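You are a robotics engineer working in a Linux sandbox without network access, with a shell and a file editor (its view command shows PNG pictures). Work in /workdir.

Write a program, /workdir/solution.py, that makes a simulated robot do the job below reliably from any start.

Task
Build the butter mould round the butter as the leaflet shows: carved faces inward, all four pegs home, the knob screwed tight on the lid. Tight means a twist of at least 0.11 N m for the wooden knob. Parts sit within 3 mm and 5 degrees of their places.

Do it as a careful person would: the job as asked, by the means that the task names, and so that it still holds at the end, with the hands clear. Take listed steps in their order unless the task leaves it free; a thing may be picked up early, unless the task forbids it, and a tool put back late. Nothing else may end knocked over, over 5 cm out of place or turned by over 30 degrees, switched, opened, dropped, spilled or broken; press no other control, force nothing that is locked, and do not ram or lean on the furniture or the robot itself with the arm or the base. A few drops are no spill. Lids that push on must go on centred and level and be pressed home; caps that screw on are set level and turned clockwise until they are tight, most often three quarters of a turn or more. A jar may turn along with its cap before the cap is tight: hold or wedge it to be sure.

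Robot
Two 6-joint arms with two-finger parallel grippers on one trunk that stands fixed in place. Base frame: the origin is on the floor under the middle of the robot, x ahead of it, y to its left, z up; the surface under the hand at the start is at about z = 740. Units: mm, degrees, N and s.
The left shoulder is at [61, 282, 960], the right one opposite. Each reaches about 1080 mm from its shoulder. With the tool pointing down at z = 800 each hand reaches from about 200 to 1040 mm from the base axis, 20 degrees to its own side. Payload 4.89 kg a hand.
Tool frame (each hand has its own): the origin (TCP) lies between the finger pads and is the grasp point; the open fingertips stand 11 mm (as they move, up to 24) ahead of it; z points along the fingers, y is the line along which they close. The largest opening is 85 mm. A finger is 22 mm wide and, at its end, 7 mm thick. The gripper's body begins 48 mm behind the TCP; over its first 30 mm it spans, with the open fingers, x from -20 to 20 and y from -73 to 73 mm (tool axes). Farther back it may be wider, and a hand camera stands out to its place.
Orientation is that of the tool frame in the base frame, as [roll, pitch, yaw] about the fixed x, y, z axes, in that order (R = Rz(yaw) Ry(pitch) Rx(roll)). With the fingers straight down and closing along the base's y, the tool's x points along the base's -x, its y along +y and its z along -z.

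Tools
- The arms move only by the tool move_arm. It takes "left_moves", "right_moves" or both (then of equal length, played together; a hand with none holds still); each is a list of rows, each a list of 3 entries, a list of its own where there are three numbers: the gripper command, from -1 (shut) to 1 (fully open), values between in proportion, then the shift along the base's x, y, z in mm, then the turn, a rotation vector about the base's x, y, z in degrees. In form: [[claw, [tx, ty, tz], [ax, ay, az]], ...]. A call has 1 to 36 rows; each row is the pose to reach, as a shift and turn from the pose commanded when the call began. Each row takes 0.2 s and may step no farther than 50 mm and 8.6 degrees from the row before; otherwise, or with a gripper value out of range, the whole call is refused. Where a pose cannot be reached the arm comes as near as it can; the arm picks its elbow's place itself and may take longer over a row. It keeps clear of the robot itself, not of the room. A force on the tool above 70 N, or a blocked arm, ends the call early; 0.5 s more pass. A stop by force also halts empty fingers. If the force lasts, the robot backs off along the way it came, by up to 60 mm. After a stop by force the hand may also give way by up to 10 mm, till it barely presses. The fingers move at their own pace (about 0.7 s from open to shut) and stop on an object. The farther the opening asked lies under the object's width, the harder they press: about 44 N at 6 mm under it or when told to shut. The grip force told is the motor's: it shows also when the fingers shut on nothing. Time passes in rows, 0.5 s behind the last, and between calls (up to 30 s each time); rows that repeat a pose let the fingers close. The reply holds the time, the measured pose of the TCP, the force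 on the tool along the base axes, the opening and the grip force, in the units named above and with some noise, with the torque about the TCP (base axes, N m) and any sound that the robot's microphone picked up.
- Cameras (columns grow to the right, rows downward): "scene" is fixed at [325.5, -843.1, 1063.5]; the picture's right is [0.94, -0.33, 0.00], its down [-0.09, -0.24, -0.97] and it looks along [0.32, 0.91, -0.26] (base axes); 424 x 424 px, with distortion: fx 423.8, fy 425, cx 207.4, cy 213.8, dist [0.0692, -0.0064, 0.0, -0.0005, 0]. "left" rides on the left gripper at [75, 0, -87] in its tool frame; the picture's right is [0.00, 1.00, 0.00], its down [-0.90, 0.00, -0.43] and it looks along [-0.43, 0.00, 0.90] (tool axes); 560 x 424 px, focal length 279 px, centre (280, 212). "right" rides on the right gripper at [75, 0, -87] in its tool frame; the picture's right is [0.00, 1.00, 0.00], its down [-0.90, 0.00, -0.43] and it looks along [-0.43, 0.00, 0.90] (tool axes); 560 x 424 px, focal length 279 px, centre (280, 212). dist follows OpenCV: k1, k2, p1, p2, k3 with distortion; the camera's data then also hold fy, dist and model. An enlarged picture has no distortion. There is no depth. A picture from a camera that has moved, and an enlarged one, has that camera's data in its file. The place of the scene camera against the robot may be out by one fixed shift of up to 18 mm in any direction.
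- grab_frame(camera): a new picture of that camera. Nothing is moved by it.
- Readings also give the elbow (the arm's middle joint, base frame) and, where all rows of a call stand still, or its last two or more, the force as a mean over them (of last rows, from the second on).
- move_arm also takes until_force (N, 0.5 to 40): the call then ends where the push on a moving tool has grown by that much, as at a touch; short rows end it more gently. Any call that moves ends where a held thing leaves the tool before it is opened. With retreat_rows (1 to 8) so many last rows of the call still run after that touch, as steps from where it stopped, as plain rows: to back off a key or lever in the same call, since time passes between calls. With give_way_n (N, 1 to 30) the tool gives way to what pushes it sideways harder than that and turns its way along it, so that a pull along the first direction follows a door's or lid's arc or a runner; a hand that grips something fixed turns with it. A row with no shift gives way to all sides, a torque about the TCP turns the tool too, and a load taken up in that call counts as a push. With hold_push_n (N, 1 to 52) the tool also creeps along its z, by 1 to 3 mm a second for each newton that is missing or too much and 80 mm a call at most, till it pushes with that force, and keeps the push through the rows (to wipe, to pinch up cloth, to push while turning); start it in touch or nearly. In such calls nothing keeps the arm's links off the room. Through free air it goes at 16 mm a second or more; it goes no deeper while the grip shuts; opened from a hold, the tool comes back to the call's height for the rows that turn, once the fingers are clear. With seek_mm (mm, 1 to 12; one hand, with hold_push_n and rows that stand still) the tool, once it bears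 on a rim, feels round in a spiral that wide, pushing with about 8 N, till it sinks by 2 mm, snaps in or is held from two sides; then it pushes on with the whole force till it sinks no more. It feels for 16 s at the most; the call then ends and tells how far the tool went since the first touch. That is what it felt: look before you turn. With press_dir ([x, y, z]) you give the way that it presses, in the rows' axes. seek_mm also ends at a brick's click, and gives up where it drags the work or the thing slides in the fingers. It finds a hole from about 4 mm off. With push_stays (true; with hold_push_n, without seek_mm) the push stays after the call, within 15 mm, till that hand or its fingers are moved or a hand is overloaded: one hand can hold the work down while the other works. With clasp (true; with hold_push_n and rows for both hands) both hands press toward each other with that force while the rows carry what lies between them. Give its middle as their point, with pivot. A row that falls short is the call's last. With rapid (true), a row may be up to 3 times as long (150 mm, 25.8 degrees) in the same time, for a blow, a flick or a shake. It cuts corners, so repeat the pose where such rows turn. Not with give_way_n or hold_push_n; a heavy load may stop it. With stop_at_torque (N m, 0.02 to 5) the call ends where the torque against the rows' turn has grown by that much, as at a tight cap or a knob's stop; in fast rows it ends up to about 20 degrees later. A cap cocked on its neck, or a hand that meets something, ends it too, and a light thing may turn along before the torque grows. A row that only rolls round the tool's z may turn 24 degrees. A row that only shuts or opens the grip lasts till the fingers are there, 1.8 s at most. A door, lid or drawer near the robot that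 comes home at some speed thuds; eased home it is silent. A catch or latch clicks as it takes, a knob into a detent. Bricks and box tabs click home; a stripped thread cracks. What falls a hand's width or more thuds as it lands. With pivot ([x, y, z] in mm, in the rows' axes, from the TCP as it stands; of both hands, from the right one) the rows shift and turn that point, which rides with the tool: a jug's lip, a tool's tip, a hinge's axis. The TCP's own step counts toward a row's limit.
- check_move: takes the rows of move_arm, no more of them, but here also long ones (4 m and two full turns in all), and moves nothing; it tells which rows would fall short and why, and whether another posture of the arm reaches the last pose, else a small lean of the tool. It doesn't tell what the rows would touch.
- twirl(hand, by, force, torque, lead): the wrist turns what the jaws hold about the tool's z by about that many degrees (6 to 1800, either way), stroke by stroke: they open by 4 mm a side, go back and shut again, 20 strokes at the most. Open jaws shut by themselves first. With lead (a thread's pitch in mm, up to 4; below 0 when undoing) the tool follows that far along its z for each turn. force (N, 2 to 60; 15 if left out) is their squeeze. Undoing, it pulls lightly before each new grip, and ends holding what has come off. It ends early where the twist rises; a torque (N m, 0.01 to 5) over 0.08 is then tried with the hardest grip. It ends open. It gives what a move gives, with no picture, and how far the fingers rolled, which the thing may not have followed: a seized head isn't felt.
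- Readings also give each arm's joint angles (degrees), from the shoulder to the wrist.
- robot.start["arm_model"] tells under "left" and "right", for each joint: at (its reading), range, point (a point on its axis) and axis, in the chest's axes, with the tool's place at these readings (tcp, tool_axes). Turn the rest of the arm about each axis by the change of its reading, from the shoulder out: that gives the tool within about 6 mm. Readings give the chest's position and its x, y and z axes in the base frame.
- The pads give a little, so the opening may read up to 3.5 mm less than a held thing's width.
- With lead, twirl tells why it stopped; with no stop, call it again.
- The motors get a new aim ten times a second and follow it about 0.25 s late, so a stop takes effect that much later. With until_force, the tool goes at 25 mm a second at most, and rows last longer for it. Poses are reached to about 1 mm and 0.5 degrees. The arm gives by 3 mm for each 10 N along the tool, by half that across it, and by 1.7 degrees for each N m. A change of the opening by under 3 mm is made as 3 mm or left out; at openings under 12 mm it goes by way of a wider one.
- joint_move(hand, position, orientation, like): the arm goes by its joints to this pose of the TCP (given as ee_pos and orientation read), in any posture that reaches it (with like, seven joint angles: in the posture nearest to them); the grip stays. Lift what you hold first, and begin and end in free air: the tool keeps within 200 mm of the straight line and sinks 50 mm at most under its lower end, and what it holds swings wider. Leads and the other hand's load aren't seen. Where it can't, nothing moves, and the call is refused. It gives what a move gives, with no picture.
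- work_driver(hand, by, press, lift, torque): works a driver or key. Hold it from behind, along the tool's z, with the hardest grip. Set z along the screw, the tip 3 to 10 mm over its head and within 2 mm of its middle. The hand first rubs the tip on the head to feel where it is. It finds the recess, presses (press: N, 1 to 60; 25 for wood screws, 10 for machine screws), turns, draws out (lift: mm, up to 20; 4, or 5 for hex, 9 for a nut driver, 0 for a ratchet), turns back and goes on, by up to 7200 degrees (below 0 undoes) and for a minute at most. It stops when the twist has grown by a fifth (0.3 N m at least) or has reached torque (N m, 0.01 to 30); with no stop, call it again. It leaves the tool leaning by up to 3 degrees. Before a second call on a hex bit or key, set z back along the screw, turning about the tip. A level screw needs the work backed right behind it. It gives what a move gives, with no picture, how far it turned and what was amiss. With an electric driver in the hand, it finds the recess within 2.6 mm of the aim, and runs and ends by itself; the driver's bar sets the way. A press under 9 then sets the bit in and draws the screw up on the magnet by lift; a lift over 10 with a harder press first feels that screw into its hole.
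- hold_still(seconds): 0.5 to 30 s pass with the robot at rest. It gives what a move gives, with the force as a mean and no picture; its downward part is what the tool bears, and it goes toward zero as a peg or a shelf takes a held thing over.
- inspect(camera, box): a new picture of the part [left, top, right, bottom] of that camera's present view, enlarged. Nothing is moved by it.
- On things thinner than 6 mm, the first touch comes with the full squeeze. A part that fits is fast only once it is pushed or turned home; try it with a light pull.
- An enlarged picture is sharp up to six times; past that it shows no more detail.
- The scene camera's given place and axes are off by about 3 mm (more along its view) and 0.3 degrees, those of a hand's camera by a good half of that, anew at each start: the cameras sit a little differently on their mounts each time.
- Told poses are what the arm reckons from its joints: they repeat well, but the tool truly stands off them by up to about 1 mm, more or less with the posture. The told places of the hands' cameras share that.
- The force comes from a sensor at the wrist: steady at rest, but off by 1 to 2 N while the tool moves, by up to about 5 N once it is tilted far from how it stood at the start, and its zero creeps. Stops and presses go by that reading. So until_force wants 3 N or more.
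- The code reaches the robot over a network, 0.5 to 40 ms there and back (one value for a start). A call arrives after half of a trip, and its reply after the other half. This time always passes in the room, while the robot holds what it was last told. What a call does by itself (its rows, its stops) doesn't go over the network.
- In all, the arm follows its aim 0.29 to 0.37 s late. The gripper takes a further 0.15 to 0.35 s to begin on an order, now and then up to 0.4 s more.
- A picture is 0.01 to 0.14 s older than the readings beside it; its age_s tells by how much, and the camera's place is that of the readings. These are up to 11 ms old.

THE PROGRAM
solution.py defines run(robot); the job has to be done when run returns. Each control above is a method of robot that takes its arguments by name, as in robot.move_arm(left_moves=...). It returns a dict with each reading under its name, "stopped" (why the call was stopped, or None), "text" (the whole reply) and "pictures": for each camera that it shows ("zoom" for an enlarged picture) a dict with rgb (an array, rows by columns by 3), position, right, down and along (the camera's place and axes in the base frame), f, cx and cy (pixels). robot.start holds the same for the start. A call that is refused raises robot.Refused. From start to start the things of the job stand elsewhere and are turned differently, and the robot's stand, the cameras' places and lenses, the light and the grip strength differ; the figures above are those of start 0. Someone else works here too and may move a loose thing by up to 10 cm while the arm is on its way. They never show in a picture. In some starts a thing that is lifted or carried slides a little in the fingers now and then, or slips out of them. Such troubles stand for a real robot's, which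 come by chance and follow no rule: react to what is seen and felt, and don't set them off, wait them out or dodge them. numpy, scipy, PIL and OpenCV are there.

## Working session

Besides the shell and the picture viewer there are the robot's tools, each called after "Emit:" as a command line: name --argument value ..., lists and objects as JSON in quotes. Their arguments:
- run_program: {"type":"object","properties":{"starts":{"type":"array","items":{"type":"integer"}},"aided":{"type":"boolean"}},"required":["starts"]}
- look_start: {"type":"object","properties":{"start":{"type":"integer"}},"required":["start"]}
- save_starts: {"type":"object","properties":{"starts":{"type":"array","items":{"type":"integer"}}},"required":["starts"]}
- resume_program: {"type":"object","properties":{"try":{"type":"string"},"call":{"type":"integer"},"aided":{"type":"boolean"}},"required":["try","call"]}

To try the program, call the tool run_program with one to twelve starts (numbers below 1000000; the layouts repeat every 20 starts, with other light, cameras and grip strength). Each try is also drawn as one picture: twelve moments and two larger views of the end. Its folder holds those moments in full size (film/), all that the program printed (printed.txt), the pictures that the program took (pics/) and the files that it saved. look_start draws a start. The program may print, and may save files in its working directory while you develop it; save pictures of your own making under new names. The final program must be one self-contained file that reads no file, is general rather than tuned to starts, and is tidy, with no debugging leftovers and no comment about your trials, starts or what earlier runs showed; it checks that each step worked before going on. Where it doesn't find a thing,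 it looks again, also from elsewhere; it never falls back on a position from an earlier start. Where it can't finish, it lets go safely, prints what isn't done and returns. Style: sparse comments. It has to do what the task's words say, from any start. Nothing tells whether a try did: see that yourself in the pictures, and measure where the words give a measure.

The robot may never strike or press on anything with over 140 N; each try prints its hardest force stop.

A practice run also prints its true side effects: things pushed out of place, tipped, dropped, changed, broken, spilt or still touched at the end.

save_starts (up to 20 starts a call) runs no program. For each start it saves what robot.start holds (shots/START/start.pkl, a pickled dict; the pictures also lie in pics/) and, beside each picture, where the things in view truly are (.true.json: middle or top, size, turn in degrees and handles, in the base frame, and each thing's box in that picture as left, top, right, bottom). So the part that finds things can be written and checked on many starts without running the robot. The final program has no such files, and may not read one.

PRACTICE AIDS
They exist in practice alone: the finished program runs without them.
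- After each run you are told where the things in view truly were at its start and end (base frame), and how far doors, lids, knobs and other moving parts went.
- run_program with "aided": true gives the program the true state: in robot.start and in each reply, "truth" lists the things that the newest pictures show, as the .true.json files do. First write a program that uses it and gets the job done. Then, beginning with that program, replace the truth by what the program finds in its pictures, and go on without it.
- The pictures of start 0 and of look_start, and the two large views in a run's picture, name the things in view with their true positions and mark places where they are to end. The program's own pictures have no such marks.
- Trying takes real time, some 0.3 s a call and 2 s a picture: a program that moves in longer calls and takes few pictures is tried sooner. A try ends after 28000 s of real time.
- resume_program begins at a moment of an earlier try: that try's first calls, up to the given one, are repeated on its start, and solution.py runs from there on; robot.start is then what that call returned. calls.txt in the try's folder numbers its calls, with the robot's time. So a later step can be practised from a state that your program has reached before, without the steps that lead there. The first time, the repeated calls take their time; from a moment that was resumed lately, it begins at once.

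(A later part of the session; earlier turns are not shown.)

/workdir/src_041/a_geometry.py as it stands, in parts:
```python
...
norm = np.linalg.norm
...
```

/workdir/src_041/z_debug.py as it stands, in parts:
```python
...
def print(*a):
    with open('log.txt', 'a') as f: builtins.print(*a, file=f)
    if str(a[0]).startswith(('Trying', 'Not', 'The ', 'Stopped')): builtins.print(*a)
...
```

Emit:
run_program --starts '[124,125,126,127,128,129,130,131,132,133,134,135]' --aided false

```text
start 124: the program ran to its end; ended at 871 s after 400 calls; force stops 0; side effects: none; picture: runs/041_start124/film.png
truly, at the start (base frame, mm): marble bed middle [553.0, 5.0, 756.0], turned -29.0 degrees; end board middle [442.0, -236.0, 785.0], turned 0.0 degrees; carved side middle [598.0, 272.0, 785.0], turned -110.0 degrees; end board middle [498.0, -236.0, 785.0], turned 0.0 degrees; carved side middle [651.0, 254.0, 785.0], turned -110.0 degrees; locking peg middle [706.0, -183.0, 785.0], turned -88.0 degrees; locking peg middle [707.0, -231.0, 785.0], turned -88.0 degrees; locking peg middle [708.0, -279.0, 785.0], turned -88.0 degrees; locking peg middle [710.0, -327.0, 785.0], turned -88.0 degrees; cold butter middle [409.0, 250.0, 771.0], turned -78.0 degrees; mould lid middle [551.0, -387.0, 757.0], turned -11.0 degrees; wooden knob middle [757.0, -484.0, 759.0], turned 177.0 degrees; peg block middle [708.0, -255.0, 760.0], turned -88.0 degrees; short draining stand middle [470.0, -236.0, 750.0], turned -90.0 degrees; long draining stand middle [625.0, 263.0, 750.0], turned -110.0 degrees; blue dish middle [409.0, 250.0, 746.0], turned -78.0 degrees
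truly, at the end (base frame, mm): marble bed middle [553.0, 5.0, 756.0], turned -29.0 degrees; end board middle [493.0, 37.0, 800.0], turned -29.0 degrees; carved side middle [535.0, -27.0, 800.0], turned 151.0 degrees; end board middle [612.0, -29.0, 800.0], turned -29.0 degrees; carved side middle [571.0, 36.0, 800.0], turned -29.0 degrees; locking peg middle [469.0, -7.0, 819.0], turned 151.0 degrees; locking peg middle [518.0, 81.0, 819.0], turned 151.0 degrees; locking peg middle [637.0, 16.0, 819.0], turned -29.0 degrees; locking peg middle [588.0, -73.0, 819.0], turned 151.0 degrees; cold butter middle [553.0, 5.0, 800.0], turned -29.0 degrees; mould lid middle [553.0, 5.0, 844.0], turned -28.0 degrees; wooden knob middle [553.0, 5.0, 869.0], turned -122.0 degrees; blue dish middle [409.0, 250.0, 746.0], turned -78.0 degrees; short draining stand middle [470.0, -236.0, 750.0], turned -90.0 degrees
The mould is built.

start 125: the program ran to its end; ended at 838 s after 388 calls; force stops 0; side effects: none; picture: runs/041_start125/film.png
truly, at the start (base frame, mm): marble bed middle [707.0, 112.0, 756.0], turned -12.0 degrees; end board middle [532.0, -132.0, 785.0], turned -12.0 degrees; carved side middle [728.0, 417.0, 785.0], turned -86.0 degrees; end board middle [587.0, -143.0, 785.0], turned -12.0 degrees; carved side middle [784.0, 421.0, 785.0], turned -86.0 degrees; locking peg middle [788.0, -85.0, 785.0], turned -96.0 degrees; locking peg middle [782.0, -133.0, 785.0], turned -96.0 degrees; locking peg middle [777.0, -180.0, 785.0], turned -96.0 degrees; locking peg middle [772.0, -228.0, 785.0], turned -96.0 degrees; cold butter middle [628.0, 381.0, 771.0], turned -88.0 degrees; mould lid middle [681.0, -313.0, 757.0],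 turned 0.0 degrees; wooden knob middle [553.0, -255.0, 759.0], turned -122.0 degrees; blue dish middle [628.0, 381.0, 746.0], turned -88.0 degrees; peg block middle [780.0, -156.0, 760.0], turned -96.0 degrees; short draining stand middle [559.0, -137.0, 750.0], turned -102.0 degrees; long draining stand middle [756.0, 419.0, 750.0], turned -86.0 degrees
truly, at the end (base frame, mm): marble bed middle [707.0, 112.0, 756.0], turned -12.0 degrees; end board middle [774.0, 97.0, 800.0], turned -12.0 degrees; carved side middle [715.0, 146.0, 800.0], turned -12.0 degrees; end board middle [641.0, 125.0, 800.0], turned -12.0 degrees; carved side middle [700.0, 76.0, 800.0], turned 168.0 degrees; locking peg middle [630.0, 76.0, 819.0], turned 168.0 degrees; locking peg middle [652.0, 175.0, 819.0], turned 168.0 degrees; locking peg middle [784.0, 147.0, 819.0], turned 168.0 degrees; locking peg middle [763.0, 48.0, 819.0], turned 168.0 degrees; cold butter middle [708.0, 112.0, 800.0], turned 168.0 degrees; mould lid middle [708.0, 112.0, 844.0], turned -12.0 degrees; wooden knob middle [708.0, 112.0, 869.0], turned -102.0 degrees; blue dish middle [628.0, 381.0, 746.0], turned -88.0 degrees
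The mould is built.

start 126: the program ran to its end; ended at 815 s after 375 calls; force stops 0; side effects: none; picture: runs/041_start126/film.png
truly, at the start (base frame, mm): marble bed middle [580.0, 10.0, 756.0], turned -26.0 degrees; end board middle [531.0, -275.0, 785.0], turned 25.0 degrees; carved side middle [655.0, 279.0, 785.0], turned -97.0 degrees; end board middle [581.0, -251.0, 785.0], turned 25.0 degrees; carved side middle [711.0, 272.0, 785.0], turned -97.0 degrees; locking peg middle [667.0, -194.0, 785.0], turned -87.0 degrees; locking peg middle [669.0, -242.0, 785.0], turned -87.0 degrees; locking peg middle [672.0, -290.0, 785.0], turned -87.0 degrees; locking peg middle [674.0, -338.0, 785.0], turned -87.0 degrees; cold butter middle [486.0, 252.0, 771.0], turned -121.0 degrees; mould lid middle [861.0, -370.0, 757.0], turned -38.0 degrees; wooden knob middle [596.0, -490.0, 759.0], turned 48.0 degrees; blue dish middle [486.0, 252.0, 746.0], turned -121.0 degrees; peg block middle [670.0, -266.0, 760.0], turned -87.0 degrees; long draining stand middle [683.0, 276.0, 750.0], turned -97.0 degrees; short draining stand middle [556.0, -263.0, 750.0], turned -65.0 degrees
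truly, at the end (base frame, mm): marble bed middle [580.0, 10.0, 756.0], turned -26.0 degrees; end board middle [641.0, -20.0, 800.0], turned 154.0 degrees; carved side middle [564.0, -23.0, 800.0], turned 154.0 degrees; end board middle [519.0, 39.0, 800.0], turned 154.0 degrees; carved side middle [596.0, 42.0, 800.0], turned -26.0 degrees; locking peg middle [497.0, -7.0, 819.0], turned 154.0 degrees; locking peg middle [663.0, 25.0, 819.0], turned 154.0 degrees; locking peg middle [541.0, 84.0, 819.0], turned -26.0 degrees; locking peg middle [619.0, -66.0, 819.0], turned -26.0 degrees; cold butter middle [581.0, 9.0, 800.0], turned 154.0 degrees; mould lid middle [580.0, 10.0, 844.0], turned -26.0 degrees; wooden knob middle [580.0, 10.0, 869.0], turned 112.0 degrees; blue dish middle [486.0, 252.0, 746.0], turned -121.0 degrees; short draining stand middle [556.0, -263.0, 750.0], turned -65.0 degrees
The mould is built.

start 127: the program ran to its end; ended at 807 s after 379 calls; force stops 0; side effects: none; picture: runs/041_start127/film.png
truly, at the start (base frame, mm): marble bed middle [528.0, -32.0, 756.0], turned -174.0 degrees; end board middle [488.0, -270.0, 785.0], turned -13.0 degrees; carved side middle [661.0, 198.0, 785.0], turned -88.0 degrees; end board middle [543.0, -283.0, 785.0], turned -13.0 degrees; carved side middle [717.0, 200.0, 785.0], turned -88.0 degrees; locking peg middle [633.0, -284.0, 785.0], turned -80.0 degrees; locking peg middle [642.0, -331.0, 785.0], turned -80.0 degrees; locking peg middle [650.0, -378.0, 785.0], turned -80.0 degrees; locking peg middle [658.0, -425.0, 785.0], turned -80.0 degrees; cold butter middle [558.0, 223.0, 771.0], turned -90.0 degrees; mould lid middle [778.0, -528.0, 757.0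], turned -44.0 degrees; wooden knob middle [806.0, -207.0, 759.0], turned -54.0 degrees; blue dish middle [558.0, 223.0, 746.0], turned -90.0 degrees; long draining stand middle [689.0, 199.0, 750.0], turned -88.0 degrees; peg block middle [646.0, -355.0, 760.0], turned -80.0 degrees; short draining stand middle [516.0, -276.0, 750.0], turned -103.0 degrees
truly, at the end (base frame, mm): marble bed middle [528.0, -32.0, 756.0], turned -174.0 degrees; end board middle [460.0, -38.0, 800.0], turned 5.0 degrees; carved side middle [525.0, 5.0, 800.0], turned 6.0 degrees; end board middle [596.0, -25.0, 800.0], turned 5.0 degrees; carved side middle [531.0, -67.0, 800.0], turned -174.0 degrees; locking peg middle [591.0, 26.0, 819.0], turned 5.0 degrees; locking peg middle [465.0, -88.0, 819.0], turned 5.0 degrees; locking peg middle [600.0, -75.0, 819.0], turned 6.0 degrees; locking peg middle [455.0, 13.0, 819.0], turned -175.0 degrees; cold butter middle [528.0, -31.0, 800.0], turned 6.0 degrees; mould lid middle [527.0, -32.0, 844.0], turned 6.0 degrees; wooden knob middle [527.0, -32.0, 869.0], turned -18.0 degrees; short draining stand middle [516.0, -276.0, 750.0], turned -103.0 degrees; peg block middle [646.0, -355.0, 760.0], turned -80.0 degrees
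The mould is built.

start 128: the program ran to its end; ended at 796 s after 365 calls; force stops 0; side effects: none; picture: runs/041_start128/film.png
truly, at the start (base frame, mm): marble bed middle [481.0, 9.0, 756.0], turned -37.0 degrees; end board middle [535.0, -260.0, 785.0], turned -2.0 degrees; carved side middle [644.0, 306.0, 785.0], turned -100.0 degrees; end board middle [591.0, -262.0, 785.0], turned -2.0 degrees; carved side middle [699.0, 297.0, 785.0], turned -100.0 degrees; locking peg middle [682.0, -212.0, 785.0], turned -90.0 degrees; locking peg middle [682.0, -260.0, 785.0], turned -90.0 degrees; locking peg middle [682.0, -308.0, 785.0], turned -90.0 degrees; locking peg middle [682.0, -356.0, 785.0], turned -90.0 degrees; cold butter middle [512.0, 298.0, 771.0], turned -95.0 degrees; mould lid middle [394.0, -277.0, 757.0], turned -24.0 degrees; wooden knob middle [799.0, -264.0, 759.0], turned -79.0 degrees; short draining stand middle [563.0, -261.0, 750.0], turned -92.0 degrees; peg block middle [682.0, -284.0, 760.0], turned -90.0 degrees; long draining stand middle [671.0, 301.0, 750.0], turned -100.0 degrees; blue dish middle [512.0, 298.0, 746.0], turned -95.0 degrees
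truly, at the end (base frame, mm): marble bed middle [481.0, 9.0, 756.0], turned -37.0 degrees; end board middle [426.0, 49.0, 800.0], turned -37.0 degrees; carved side middle [459.0, -20.0, 800.0], turned 143.0 degrees; end board middle [535.0, -33.0, 800.0], turned -37.0 degrees; carved side middle [503.0, 37.0, 800.0], turned -37.0 degrees; locking peg middle [504.0, -73.0, 820.0], turned 143.0 degrees; locking peg middle [457.0, 90.0, 819.0], turned 143.0 degrees; locking peg middle [396.0, 9.0, 819.0], turned -37.0 degrees; locking peg middle [566.0, 8.0, 820.0], turned -38.0 degrees; cold butter middle [482.0, 9.0, 800.0], turned 143.0 degrees; mould lid middle [481.0, 8.0, 844.0], turned -38.0 degrees; wooden knob middle [481.0, 8.0, 869.0], turned -56.0 degrees; blue dish middle [512.0, 298.0, 746.0], turned -95.0 degrees; short draining stand middle [563.0, -261.0, 750.0], turned -92.0 degrees
The mould is built.

start 129: the program ran to its end; ended at 816 s after 368 calls; force stops 0; side effects: none; picture: runs/041_start129/film.png
truly, at the start (base frame, mm): marble bed middle [434.0, 10.0, 756.0], turned 44.0 degrees; end board middle [503.0, -271.0, 785.0], turned 16.0 degrees; carved side middle [613.0, 315.0, 785.0], turned -88.0 degrees; end board middle [557.0, -255.0, 785.0], turned 16.0 degrees; carved side middle [669.0, 317.0, 785.0], turned -88.0 degrees; locking peg middle [641.0, -140.0, 785.0], turned -77.0 degrees; locking peg middle [652.0, -187.0, 785.0], turned -77.0 degrees; locking peg middle [663.0, -234.0, 785.0], turned -77.0 degrees; locking peg middle [674.0, -280.0, 785.0], turned -77.0 degrees; cold butter middle [488.0, 280.0, 771.0], turned -104.0 degrees; mould lid middle [634.0, -463.0, 757.0], turned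 -122.0 degrees; wooden knob middle [850.0, -396.0, 759.0], turned -132.0 degrees; peg block middle [658.0, -210.0, 760.0], turned -77.0 degrees; short draining stand middle [530.0, -263.0, 750.0], turned -74.0 degrees; blue dish middle [488.0, 280.0, 746.0], turned -104.0 degrees; long draining stand middle [641.0, 316.0, 750.0], turned -88.0 degrees
truly, at the end (base frame, mm): marble bed middle [434.0, 10.0, 756.0], turned 44.0 degrees; end board middle [482.0, 57.0, 800.0], turned 44.0 degrees; carved side middle [409.0, 36.0, 800.0], turned 44.0 degrees; end board middle [384.0, -38.0, 800.0], turned 44.0 degrees; carved side middle [458.0, -17.0, 800.0], turned -136.0 degrees; locking peg middle [447.0, 93.0, 819.0], turned 44.0 degrees; locking peg middle [517.0, 20.0, 819.0], turned 44.0 degrees; locking peg middle [420.0, -74.0, 819.0], turned 44.0 degrees; locking peg middle [349.0, -1.0, 819.0], turned 44.0 degrees; cold butter middle [435.0, 10.0, 800.0], turned -136.0 degrees; mould lid middle [434.0, 9.0, 844.0], turned -136.0 degrees; wooden knob middle [434.0, 9.0, 869.0], turned -88.0 degrees; blue dish middle [488.0, 280.0, 746.0], turned -104.0 degrees; short draining stand middle [530.0, -263.0, 750.0], turned -74.0 degrees; long draining stand middle [641.0, 316.0, 750.0], turned -88.0 degrees
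The mould is built.

start 130: the program ran to its end; ended at 785 s after 365 calls; force stops 0; side effects: none; picture: runs/041_start130/film.png
truly, at the start (base frame, mm): marble bed middle [544.0, -92.0, 756.0], turned -168.0 degrees; end board middle [487.0, -338.0, 785.0], turned -13.0 degrees; carved side middle [654.0, 196.0, 785.0], turned -77.0 degrees; end board middle [541.0, -350.0, 785.0], turned -13.0 degrees; carved side middle [708.0, 209.0, 785.0], turned -77.0 degrees; locking peg middle [668.0, -249.0, 785.0], turned -96.0 degrees; locking peg middle [663.0, -296.0, 785.0], turned -96.0 degrees; locking peg middle [658.0, -344.0, 785.0], turned -96.0 degrees; locking peg middle [654.0, -392.0, 785.0], turned -96.0 degrees; cold butter middle [448.0, 159.0, 771.0], turned -56.0 degrees; mould lid middle [622.0, -533.0, 757.0], turned 136.0 degrees; wooden knob middle [782.0, -300.0, 759.0], turned 59.0 degrees; blue dish middle [448.0, 159.0, 746.0], turned -56.0 degrees; long draining stand middle [681.0, 203.0, 750.0], turned -77.0 degrees; peg block middle [661.0, -320.0, 760.0], turned -96.0 degrees; short draining stand middle [514.0, -344.0, 750.0], turned -103.0 degrees
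truly, at the end (base frame, mm): marble bed middle [544.0, -92.0, 756.0], turned -168.0 degrees; end board middle [610.0, -76.0, 800.0], turned 12.0 degrees; carved side middle [537.0, -56.0, 800.0], turned 12.0 degrees; end board middle [477.0, -106.0, 800.0], turned 12.0 degrees; carved side middle [551.0, -126.0, 800.0], turned -168.0 degrees; locking peg middle [488.0, -155.0, 819.0], turned -168.0 degrees; locking peg middle [621.0, -126.0, 819.0], turned -168.0 degrees; locking peg middle [599.0, -27.0, 819.0], turned -168.0 degrees; locking peg middle [467.0, -56.0, 819.0], turned 12.0 degrees; cold butter middle [544.0, -90.0, 800.0], turned 12.0 degrees; mould lid middle [544.0, -91.0, 844.0], turned -168.0 degrees; wooden knob middle [544.0, -91.0, 869.0], turned 71.0 degrees; short draining stand middle [514.0, -344.0, 750.0], turned -103.0 degrees; peg block middle [661.0, -320.0, 760.0], turned -96.0 degrees
The mould is built.

start 131: the program ran to its end; ended at 835 s after 374 calls; force stops 0; side effects: none; picture: runs/041_start131/film.png
truly, at the start (base frame, mm): marble bed middle [656.0, -71.0, 756.0], turned 90.0 degrees; end board middle [553.0, -298.0, 785.0], turned 31.0 degrees; carved side middle [693.0, 250.0, 785.0], turned -57.0 degrees; end board middle [601.0, -269.0, 785.0], turned 31.0 degrees; carved side middle [740.0, 280.0, 785.0], turned -57.0 degrees; locking peg middle [714.0, -252.0, 785.0], turned -95.0 degrees; locking peg middle [710.0, -300.0, 785.0], turned -95.0 degrees; locking peg middle [706.0, -347.0, 785.0], turned -95.0 degrees; locking peg middle [702.0, -395.0, 785.0], turned -95.0 degrees; cold butter middle [522.0, 226.0, 771.0], turned -128.0 degrees; mould lid middle [529.0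, -464.0, 757.0], turned 77.0 degrees; wooden knob middle [824.0, -271.0, 759.0], turned -59.0 degrees; short draining stand middle [577.0, -283.0, 750.0], turned -59.0 degrees; peg block middle [708.0, -324.0, 760.0], turned -95.0 degrees; blue dish middle [522.0, 226.0, 746.0], turned -128.0 degrees; long draining stand middle [716.0, 265.0, 750.0], turned -57.0 degrees
truly, at the end (base frame, mm): marble bed middle [656.0, -71.0, 756.0], turned 90.0 degrees; end board middle [655.0, -139.0, 800.0], turned 90.0 degrees; carved side middle [619.0, -71.0, 800.0], turned 90.0 degrees; end board middle [655.0, -3.0, 800.0], turned 90.0 degrees; carved side middle [691.0, -72.0, 800.0], turned -90.0 degrees; locking peg middle [706.0, -4.0, 819.0], turned -90.0 degrees; locking peg middle [605.0, -139.0, 819.0], turned -90.0 degrees; locking peg middle [706.0, -139.0, 819.0], turned 90.0 degrees; locking peg middle [604.0, -3.0, 819.0], turned 90.0 degrees; cold butter middle [656.0, -71.0, 800.0], turned 90.0 degrees; mould lid middle [656.0, -71.0, 844.0], turned -89.0 degrees; wooden knob middle [656.0, -71.0, 869.0], turned -28.0 degrees; short draining stand middle [577.0, -283.0, 750.0], turned -59.0 degrees; blue dish middle [522.0, 226.0, 746.0], turned -128.0 degrees
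The mould is built.

start 132: the program ran to its end; ended at 896 s after 413 calls; force stops 0; side effects: none; picture: runs/041_start132/film.png
truly, at the start (base frame, mm): marble bed middle [634.0, -87.0, 756.0], turned -128.0 degrees; end board middle [588.0, -374.0, 785.0], turned 23.0 degrees; carved side middle [704.0, 229.0, 785.0], turned -111.0 degrees; end board middle [639.0, -352.0, 785.0], turned 23.0 degrees; carved side middle [757.0, 209.0, 785.0], turned -111.0 degrees; locking peg middle [735.0, -291.0, 785.0], turned -94.0 degrees; locking peg middle [732.0, -339.0, 785.0], turned -94.0 degrees; locking peg middle [729.0, -387.0, 785.0], turned -94.0 degrees; locking peg middle [726.0, -435.0, 785.0], turned -94.0 degrees; cold butter middle [544.0, 157.0, 771.0], turned -89.0 degrees; mould lid middle [834.0, -438.0, 757.0], turned -58.0 degrees; wooden knob middle [539.0, -489.0, 759.0], turned -165.0 degrees; short draining stand middle [614.0, -363.0, 750.0], turned -67.0 degrees; blue dish middle [544.0, 157.0, 746.0], turned -89.0 degrees; peg block middle [731.0, -363.0, 760.0], turned -94.0 degrees; long draining stand middle [730.0, 219.0, 750.0], turned -111.0 degrees
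truly, at the end (base frame, mm): marble bed middle [634.0, -87.0, 756.0], turned -128.0 degrees; end board middle [592.0, -141.0, 800.0], turned 52.0 degrees; carved side middle [606.0, -64.0, 800.0], turned 52.0 degrees; end board middle [676.0, -33.0, 800.0], turned 52.0 degrees; carved side middle [662.0, -109.0, 800.0], turned -128.0 degrees; locking peg middle [716.0, -64.0, 819.0], turned -128.0 degrees; locking peg middle [632.0, -172.0, 819.0], turned -128.0 degrees; locking peg middle [552.0, -109.0, 819.0], turned 52.0 degrees; locking peg middle [636.0, -2.0, 819.0], turned 52.0 degrees; cold butter middle [635.0, -88.0, 800.0], turned 52.0 degrees; mould lid middle [634.0, -87.0, 844.0], turned 52.0 degrees; wooden knob middle [634.0, -87.0, 869.0], turned -113.0 degrees; short draining stand middle [613.0, -363.0, 750.0], turned -67.0 degrees
Trying again: the carved side slipped out of the fingers
The mould is built.

start 133: the program ran to its end; ended at 810 s after 379 calls; force stops 0; side effects: none; picture: runs/041_start133/film.png
truly, at the start (base frame, mm): marble bed middle [502.0, -104.0, 756.0], turned 145.0 degrees; end board middle [509.0, -355.0, 785.0], turned 0.0 degrees; carved side middle [685.0, 192.0, 785.0], turned -76.0 degrees; end board middle [565.0, -355.0, 785.0], turned 0.0 degrees; carved side middle [739.0, 206.0, 785.0], turned -76.0 degrees; locking peg middle [711.0, -311.0, 785.0], turned -92.0 degrees; locking peg middle [709.0, -359.0, 785.0], turned -92.0 degrees; locking peg middle [707.0, -407.0, 785.0], turned -92.0 degrees; locking peg middle [705.0, -455.0, 785.0], turned -92.0 degrees; cold butter middle [508.0, 169.0, 771.0], turned -77.0 degrees; mould lid middle [519.0, -525.0, 757.0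], turned -46.0 degrees; wooden knob middle [771.0, -193.0, 759.0], turned 65.0 degrees; short draining stand middle [537.0, -355.0, 750.0], turned -90.0 degrees; peg block middle [708.0, -383.0, 760.0], turned -92.0 degrees; blue dish middle [508.0, 169.0, 746.0], turned -77.0 degrees; long draining stand middle [712.0, 199.0, 750.0], turned -76.0 degrees
truly, at the end (base frame, mm): marble bed middle [502.0, -104.0, 756.0], turned 145.0 degrees; end board middle [557.0, -144.0, 800.0], turned 145.0 degrees; carved side middle [480.0, -134.0, 800.0], turned 145.0 degrees; end board middle [446.0, -65.0, 800.0], turned 144.0 degrees; carved side middle [523.0, -76.0, 800.0], turned -35.0 degrees; locking peg middle [527.0, -185.0, 819.0], turned -36.0 degrees; locking peg middle [476.0, -24.0, 819.0], turned -36.0 degrees; locking peg middle [586.0, -103.0, 819.0], turned -36.0 degrees; locking peg middle [417.0, -106.0, 819.0], turned -36.0 degrees; cold butter middle [502.0, -105.0, 800.0], turned -36.0 degrees; mould lid middle [502.0, -105.0, 844.0], turned -35.0 degrees; wooden knob middle [502.0, -105.0, 869.0], turned 90.0 degrees; short draining stand middle [537.0, -355.0, 750.0], turned -90.0 degrees
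The mould is built.

start 134: the program ran to its end; ended at 812 s after 374 calls; force stops 0; side effects: none; picture: runs/041_start134/film.png
truly, at the start (base frame, mm): marble bed middle [546.0, 3.0, 756.0], turned -13.0 degrees; end board middle [484.0, -218.0, 785.0], turned -36.0 degrees; carved side middle [630.0, 282.0, 785.0], turned -92.0 degrees; end board middle [529.0, -250.0, 785.0], turned -36.0 degrees; carved side middle [686.0, 280.0, 785.0], turned -92.0 degrees; locking peg middle [630.0, -172.0, 785.0], turned -89.0 degrees; locking peg middle [631.0, -220.0, 785.0], turned -89.0 degrees; locking peg middle [632.0, -268.0, 785.0], turned -89.0 degrees; locking peg middle [634.0, -316.0, 785.0], turned -89.0 degrees; cold butter middle [463.0, 231.0, 771.0], turned -117.0 degrees; mould lid middle [732.0, -447.0, 757.0], turned -160.0 degrees; wooden knob middle [506.0, -447.0, 759.0], turned 21.0 degrees; long draining stand middle [658.0, 281.0, 750.0], turned -92.0 degrees; short draining stand middle [507.0, -234.0, 750.0], turned -126.0 degrees; peg block middle [632.0, -244.0, 760.0], turned -89.0 degrees; blue dish middle [463.0, 231.0, 746.0], turned -117.0 degrees
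truly, at the end (base frame, mm): marble bed middle [546.0, 3.0, 756.0], turned -13.0 degrees; end board middle [480.0, 19.0, 800.0], turned -14.0 degrees; carved side middle [537.0, -32.0, 800.0], turned 167.0 degrees; end board middle [612.0, -13.0, 800.0], turned -14.0 degrees; carved side middle [555.0, 38.0, 800.0], turned -13.0 degrees; locking peg middle [492.0, 68.0, 819.0], turned 166.0 degrees; locking peg middle [600.0, -62.0, 819.0], turned 166.0 degrees; locking peg middle [468.0, -31.0, 819.0], turned 167.0 degrees; locking peg middle [624.0, 36.0, 819.0], turned -14.0 degrees; cold butter middle [547.0, 3.0, 800.0], turned 167.0 degrees; mould lid middle [546.0, 3.0, 844.0], turned 166.0 degrees; wooden knob middle [546.0, 3.0, 869.0], turned 68.0 degrees; blue dish middle [462.0, 231.0, 746.0], turned -117.0 degrees; short draining stand middle [507.0, -234.0, 750.0], turned -126.0 degrees
The mould is built.

start 135: the program ran to its end; ended at 856 s after 380 calls; force stops 0; side effects: none; picture: runs/041_start135/film.png
truly, at the start (base frame, mm): marble bed middle [461.0, -42.0, 756.0], turned -75.0 degrees; end board middle [587.0, -283.0, 785.0], turned 7.0 degrees; carved side middle [716.0, 209.0, 785.0], turned -84.0 degrees; end board middle [642.0, -276.0, 785.0], turned 7.0 degrees; carved side middle [771.0, 215.0, 785.0], turned -84.0 degrees; locking peg middle [717.0, -244.0, 785.0], turned -92.0 degrees; locking peg middle [716.0, -292.0, 785.0], turned -92.0 degrees; locking peg middle [715.0, -340.0, 785.0], turned -92.0 degrees; locking peg middle [713.0, -388.0, 785.0], turned -92.0 degrees; cold butter middle [584.0, 245.0, 771.0], turned -76.0 degrees; mould lid middle [604.0, -533.0, 757.0], turned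 179.0 degrees; wooden knob middle [740.0, -175.0, 759.0], turned 67.0 degrees; peg block middle [715.0, -316.0, 760.0], turned -92.0 degrees; short draining stand middle [614.0, -280.0, 750.0], turned -83.0 degrees; blue dish middle [584.0, 245.0, 746.0], turned -76.0 degrees; long draining stand middle [744.0, 212.0, 750.0], turned -84.0 degrees
truly, at the end (base frame, mm): marble bed middle [461.0, -42.0, 756.0], turned -75.0 degrees; end board middle [478.0, -108.0, 800.0], turned 105.0 degrees; carved side middle [426.0, -52.0, 800.0], turned 105.0 degrees; end board middle [442.0, 23.0, 800.0], turned 105.0 degrees; carved side middle [495.0, -33.0, 800.0], turned -75.0 degrees; locking peg middle [429.0, -121.0, 819.0], turned -75.0 degrees; locking peg middle [527.0, -94.0, 819.0], turned -75.0 degrees; locking peg middle [394.0, 10.0, 819.0], turned 106.0 degrees; locking peg middle [491.0, 36.0, 819.0], turned 105.0 degrees; cold butter middle [462.0, -41.0, 800.0], turned -75.0 degrees; mould lid middle [461.0, -43.0, 844.0], turned -75.0 degrees; wooden knob middle [461.0, -43.0, 869.0], turned 81.0 degrees; short draining stand middle [614.0, -280.0, 750.0], turned -83.0 degrees
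The mould is built.
```

```bash
cd /workdir && ls runs/041_start124 && grep -i -E "twirl" runs/041_start124/calls.txt | cut -c1-300 | tail -8; cat runs/041_start*/printed.txt | sort | uniq -c; ls runs/041_start124/film
```

```text
calls.txt
film
film.png
pics
printed.txt
solution.py
359 672.6 s twirl
361 728.5 s twirl
363 783.3 s twirl
365 797.4 s twirl
367 811.4 s twirl
     12 The mould is built.
      1 Trying again: the carved side slipped out of the fingers
00_0s.png
01_44s.png
02_67s.png
03_103s.png
04_147s.png
05_206s.png
06_257s.png
07_356s.png
08_493s.png
09_673s.png
10_783s.png
11_871s.png
```

View /workdir/runs/041_start132/film.png

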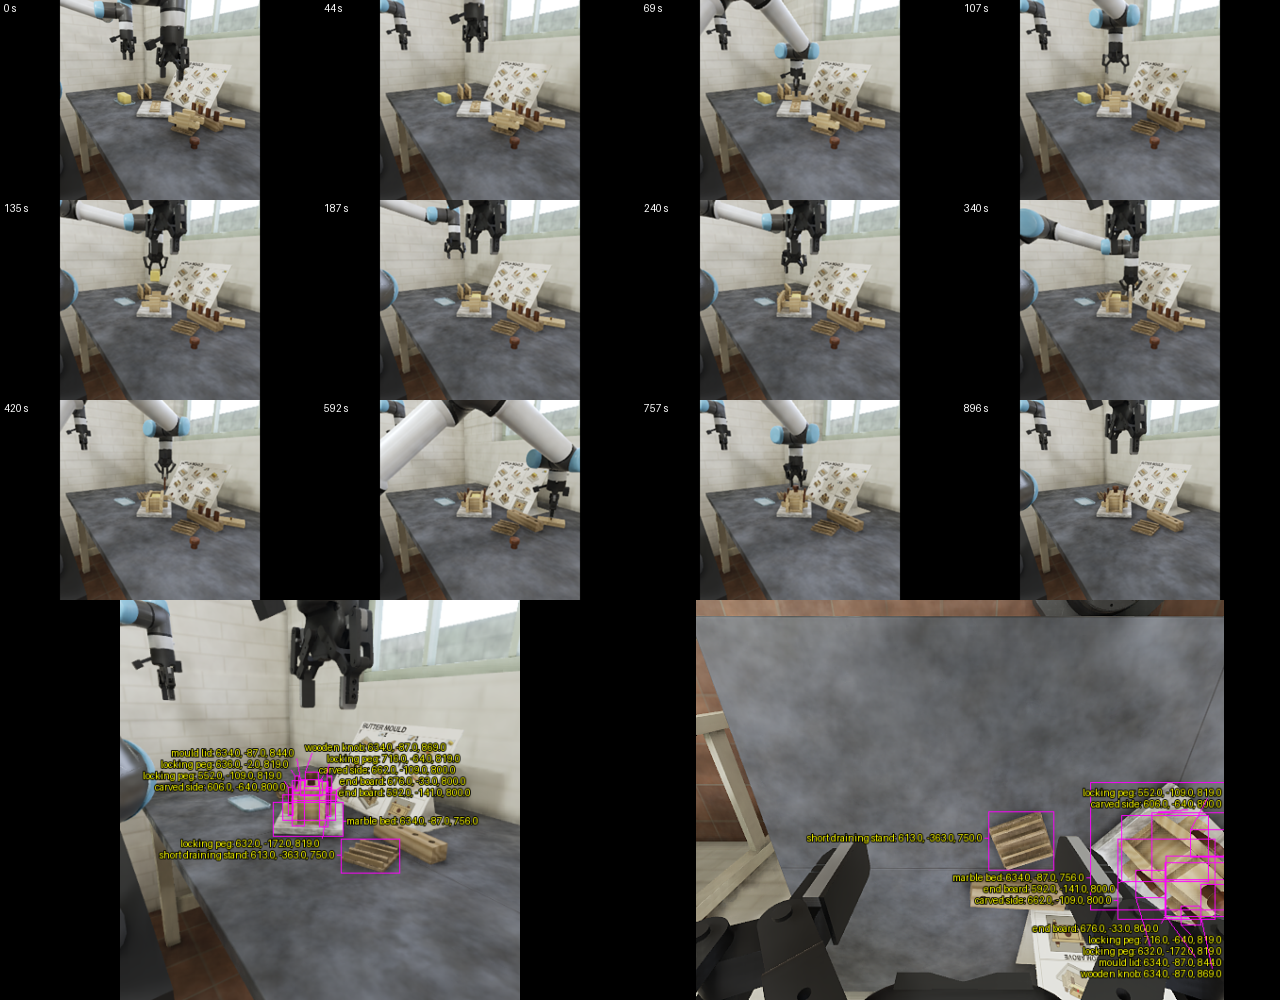

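```bash
cd /workdir && cat > tmp/chk41.py <<'E'
import numpy as np
D={124:((553,5,-29),[(493,37,-29),(612,-29,-29)],[(535,-27,151),(571,36,-29)],[(469,-7,151),(518,81,151),(637,16,-29),(588,-73,151)],[(553,5,-29),(553,5,-28)]),
125:((707,112,-12),[(774,97,-12),(641,125,-12)],[(715,146,-12),(700,76,168)],[(630,76,168),(652,175,168),(784,147,168),(763,48,168)],[(708,112,168),(708,112,-12)]),
126:((580,10,-26),[(641,-20,154),(519,39,154)],[(564,-23,154),(596,42,-26)],[(497,-7,154),(663,25,154),(541,84,-26),(619,-66,-26)],[(581,9,154),(580,10,-26)]),
127:((528,-32,-174),[(460,-38,5),(596,-25,5)],[(525,5,6),(531,-67,-174)],[(591,26,5),(465,-88,5),(600,-75,6),(455,13,-175)],[(528,-31,6),(527,-32,6)]),
128:((481,9,-37),[(426,49,-37),(535,-33,-37)],[(459,-20,143),(503,37,-37)],[(504,-73,143),(457,90,143),(396,9,-37),(566,8,-38)],[(482,9,143),(481,8,-38)]),
129:((434,10,44),[(482,57,44),(384,-38,44)],[(409,36,44),(458,-17,-136)],[(447,93,44),(517,20,44),(420,-74,44),(349,-1,44)],[(435,10,-136),(434,9,-136)]),
130:((544,-92,-168),[(610,-76,12),(477,-106,12)],[(537,-56,12),(551,-126,-168)],[(488,-155,-168),(621,-126,-168),(599,-27,-168),(467,-56,12)],[(544,-90,12),(544,-91,-168)]),
131:((656,-71,90),[(655,-139,90),(655,-3,90)],[(619,-71,90),(691,-72,-90)],[(706,-4,-90),(605,-139,-90),(706,-139,90),(604,-3,90)],[(656,-71,90),(656,-71,-89)]),
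132:((634,-87,-128),[(592,-141,52),(676,-33,52)],[(606,-64,52),(662,-109,-128)],[(716,-64,-128),(632,-172,-128),(552,-109,52),(636,-2,52)],[(635,-88,52),(634,-87,52)]),
133:((502,-104,145),[(557,-144,145),(446,-65,144)],[(480,-134,145),(523,-76,-35)],[(527,-185,-36),(476,-24,-36),(586,-103,-36),(417,-106,-36)],[(502,-105,-36),(502,-105,-35)]),
134:((546,3,-13),[(480,19,-14),(612,-13,-14)],[(537,-32,167),(555,38,-13)],[(492,68,166),(600,-62,166),(468,-31,167),(624,36,-14)],[(547,3,167),(546,3,166)]),
135:((461,-42,-75),[(478,-108,105),(442,23,105)],[(426,-52,105),(495,-33,-75)],[(429,-121,-75),(527,-94,-75),(394,10,106),(491,36,105)],[(462,-41,-75),(461,-43,-75)])}
for s,(b,ends,sides,pegs,mid) in D.items():
    a=np.radians(b[2]); R=np.array([[np.cos(a),np.sin(a)],[-np.sin(a),np.cos(a)]])
    worst=0; wy=0; faces=[]
    for L,h in ((ends,(68,0)),(sides,(0,36)),(pegs,(68,50.5)),(mid,(0,0))):
        for p in L:
            q=R@(np.array(p[:2])-b[:2]); worst=max(worst,np.linalg.norm(np.abs(q)-h)); wy=max(wy,abs((p[2]-b[2]+90)%180-90))
            if L is sides: faces.append(int(round(np.sign(q[1])*np.cos(np.radians(p[2]-b[2])))))
    print(s,round(worst,1),wy,faces)
E
python3 tmp/chk41.py; ls runs/041_start132/pics | tail -5
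python3 - <<'E'
from PIL import Image
import glob
ims=[]
for s in range(124,136):
    f=sorted(glob.glob(f'/workdir/runs/041_start{s}/pics/*.png'))
    ims.append(Image.open(f[-1]).convert('RGB'))
W=Image.new('RGB',(4*400,3*330))
for k,im in enumerate(ims):
    w,h=im.size
    W.paste(im.crop((w//2-130,h//2-90,w//2+130,h//2+125)).resize((400,330),Image.LANCZOS),(k%4*400,k//4*330))
W.save('/workdir/tmp/o.png')
E
```

```text
124 1.1 1 [1, 1]
125 1.3 0 [1, 1]
126 1.4 0 [1, 1]
127 1.9 1 [1, 1]
128 1.2 1 [1, 1]
129 1.5 0 [1, 1]
130 2.0 0 [1, 1]
131 1.5 1 [1, 1]
132 1.4 0 [1, 1]
133 1.8 1 [1, 1]
134 1.0 1 [1, 1]
135 1.6 1 [1, 1]
435_right.png
449_right.json
449_right.png
462_right.json
462_right.png
```

View /workdir/tmp/o.png

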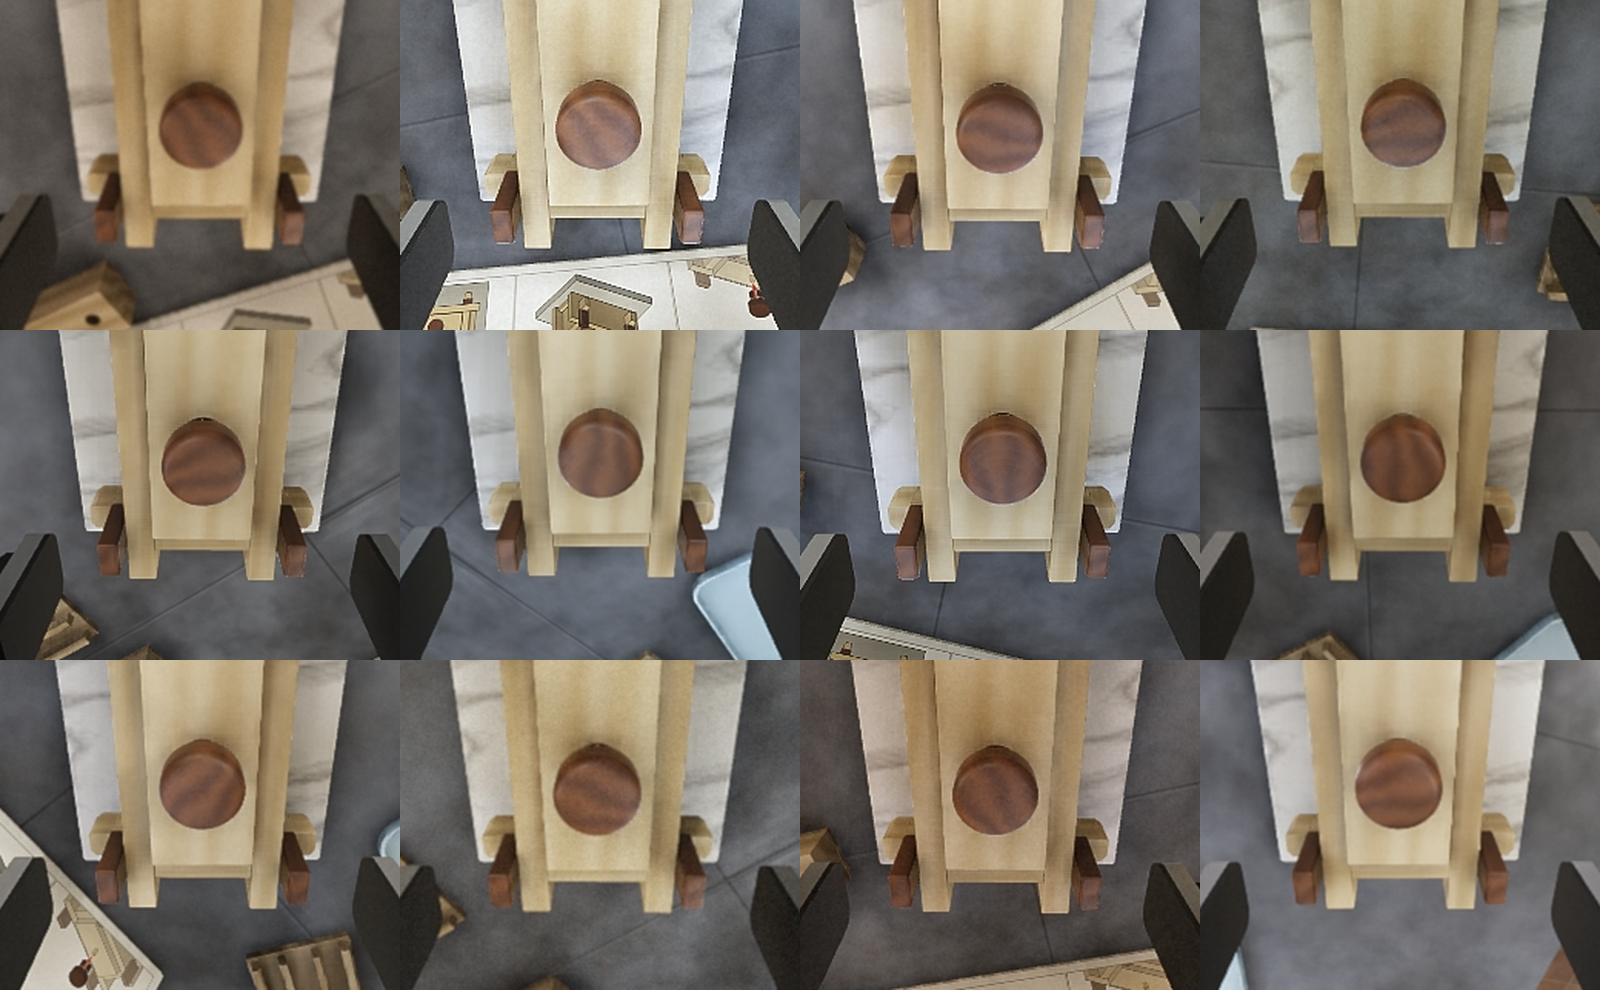

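```bash
cd /workdir && python3 - <<'E'
from PIL import Image
import glob, numpy as np
beds={124:(553,5),125:(707,112),126:(580,10),127:(528,-32),128:(481,9),129:(434,10),130:(544,-92),131:(656,-71),132:(634,-87),133:(502,-104),134:(546,3),135:(461,-42)}
W=Image.new('RGB',(4*400,3*330))
for k,s in enumerate(beds):
    im=Image.open(sorted(glob.glob(f'runs/041_start{s}/film/*.png'))[-1]).convert('RGB')
    a=np.asarray(im).astype(int)
    w,h=im.size
    W.paste(im.crop((w//2-110,h//2-95,w//2+110,h//2+86)).resize((400,330),Image.LANCZOS),(k%4*400,k//4*330))
print(im.size)
W.save('tmp/o.png')
E
```

```text
(640, 400)
```

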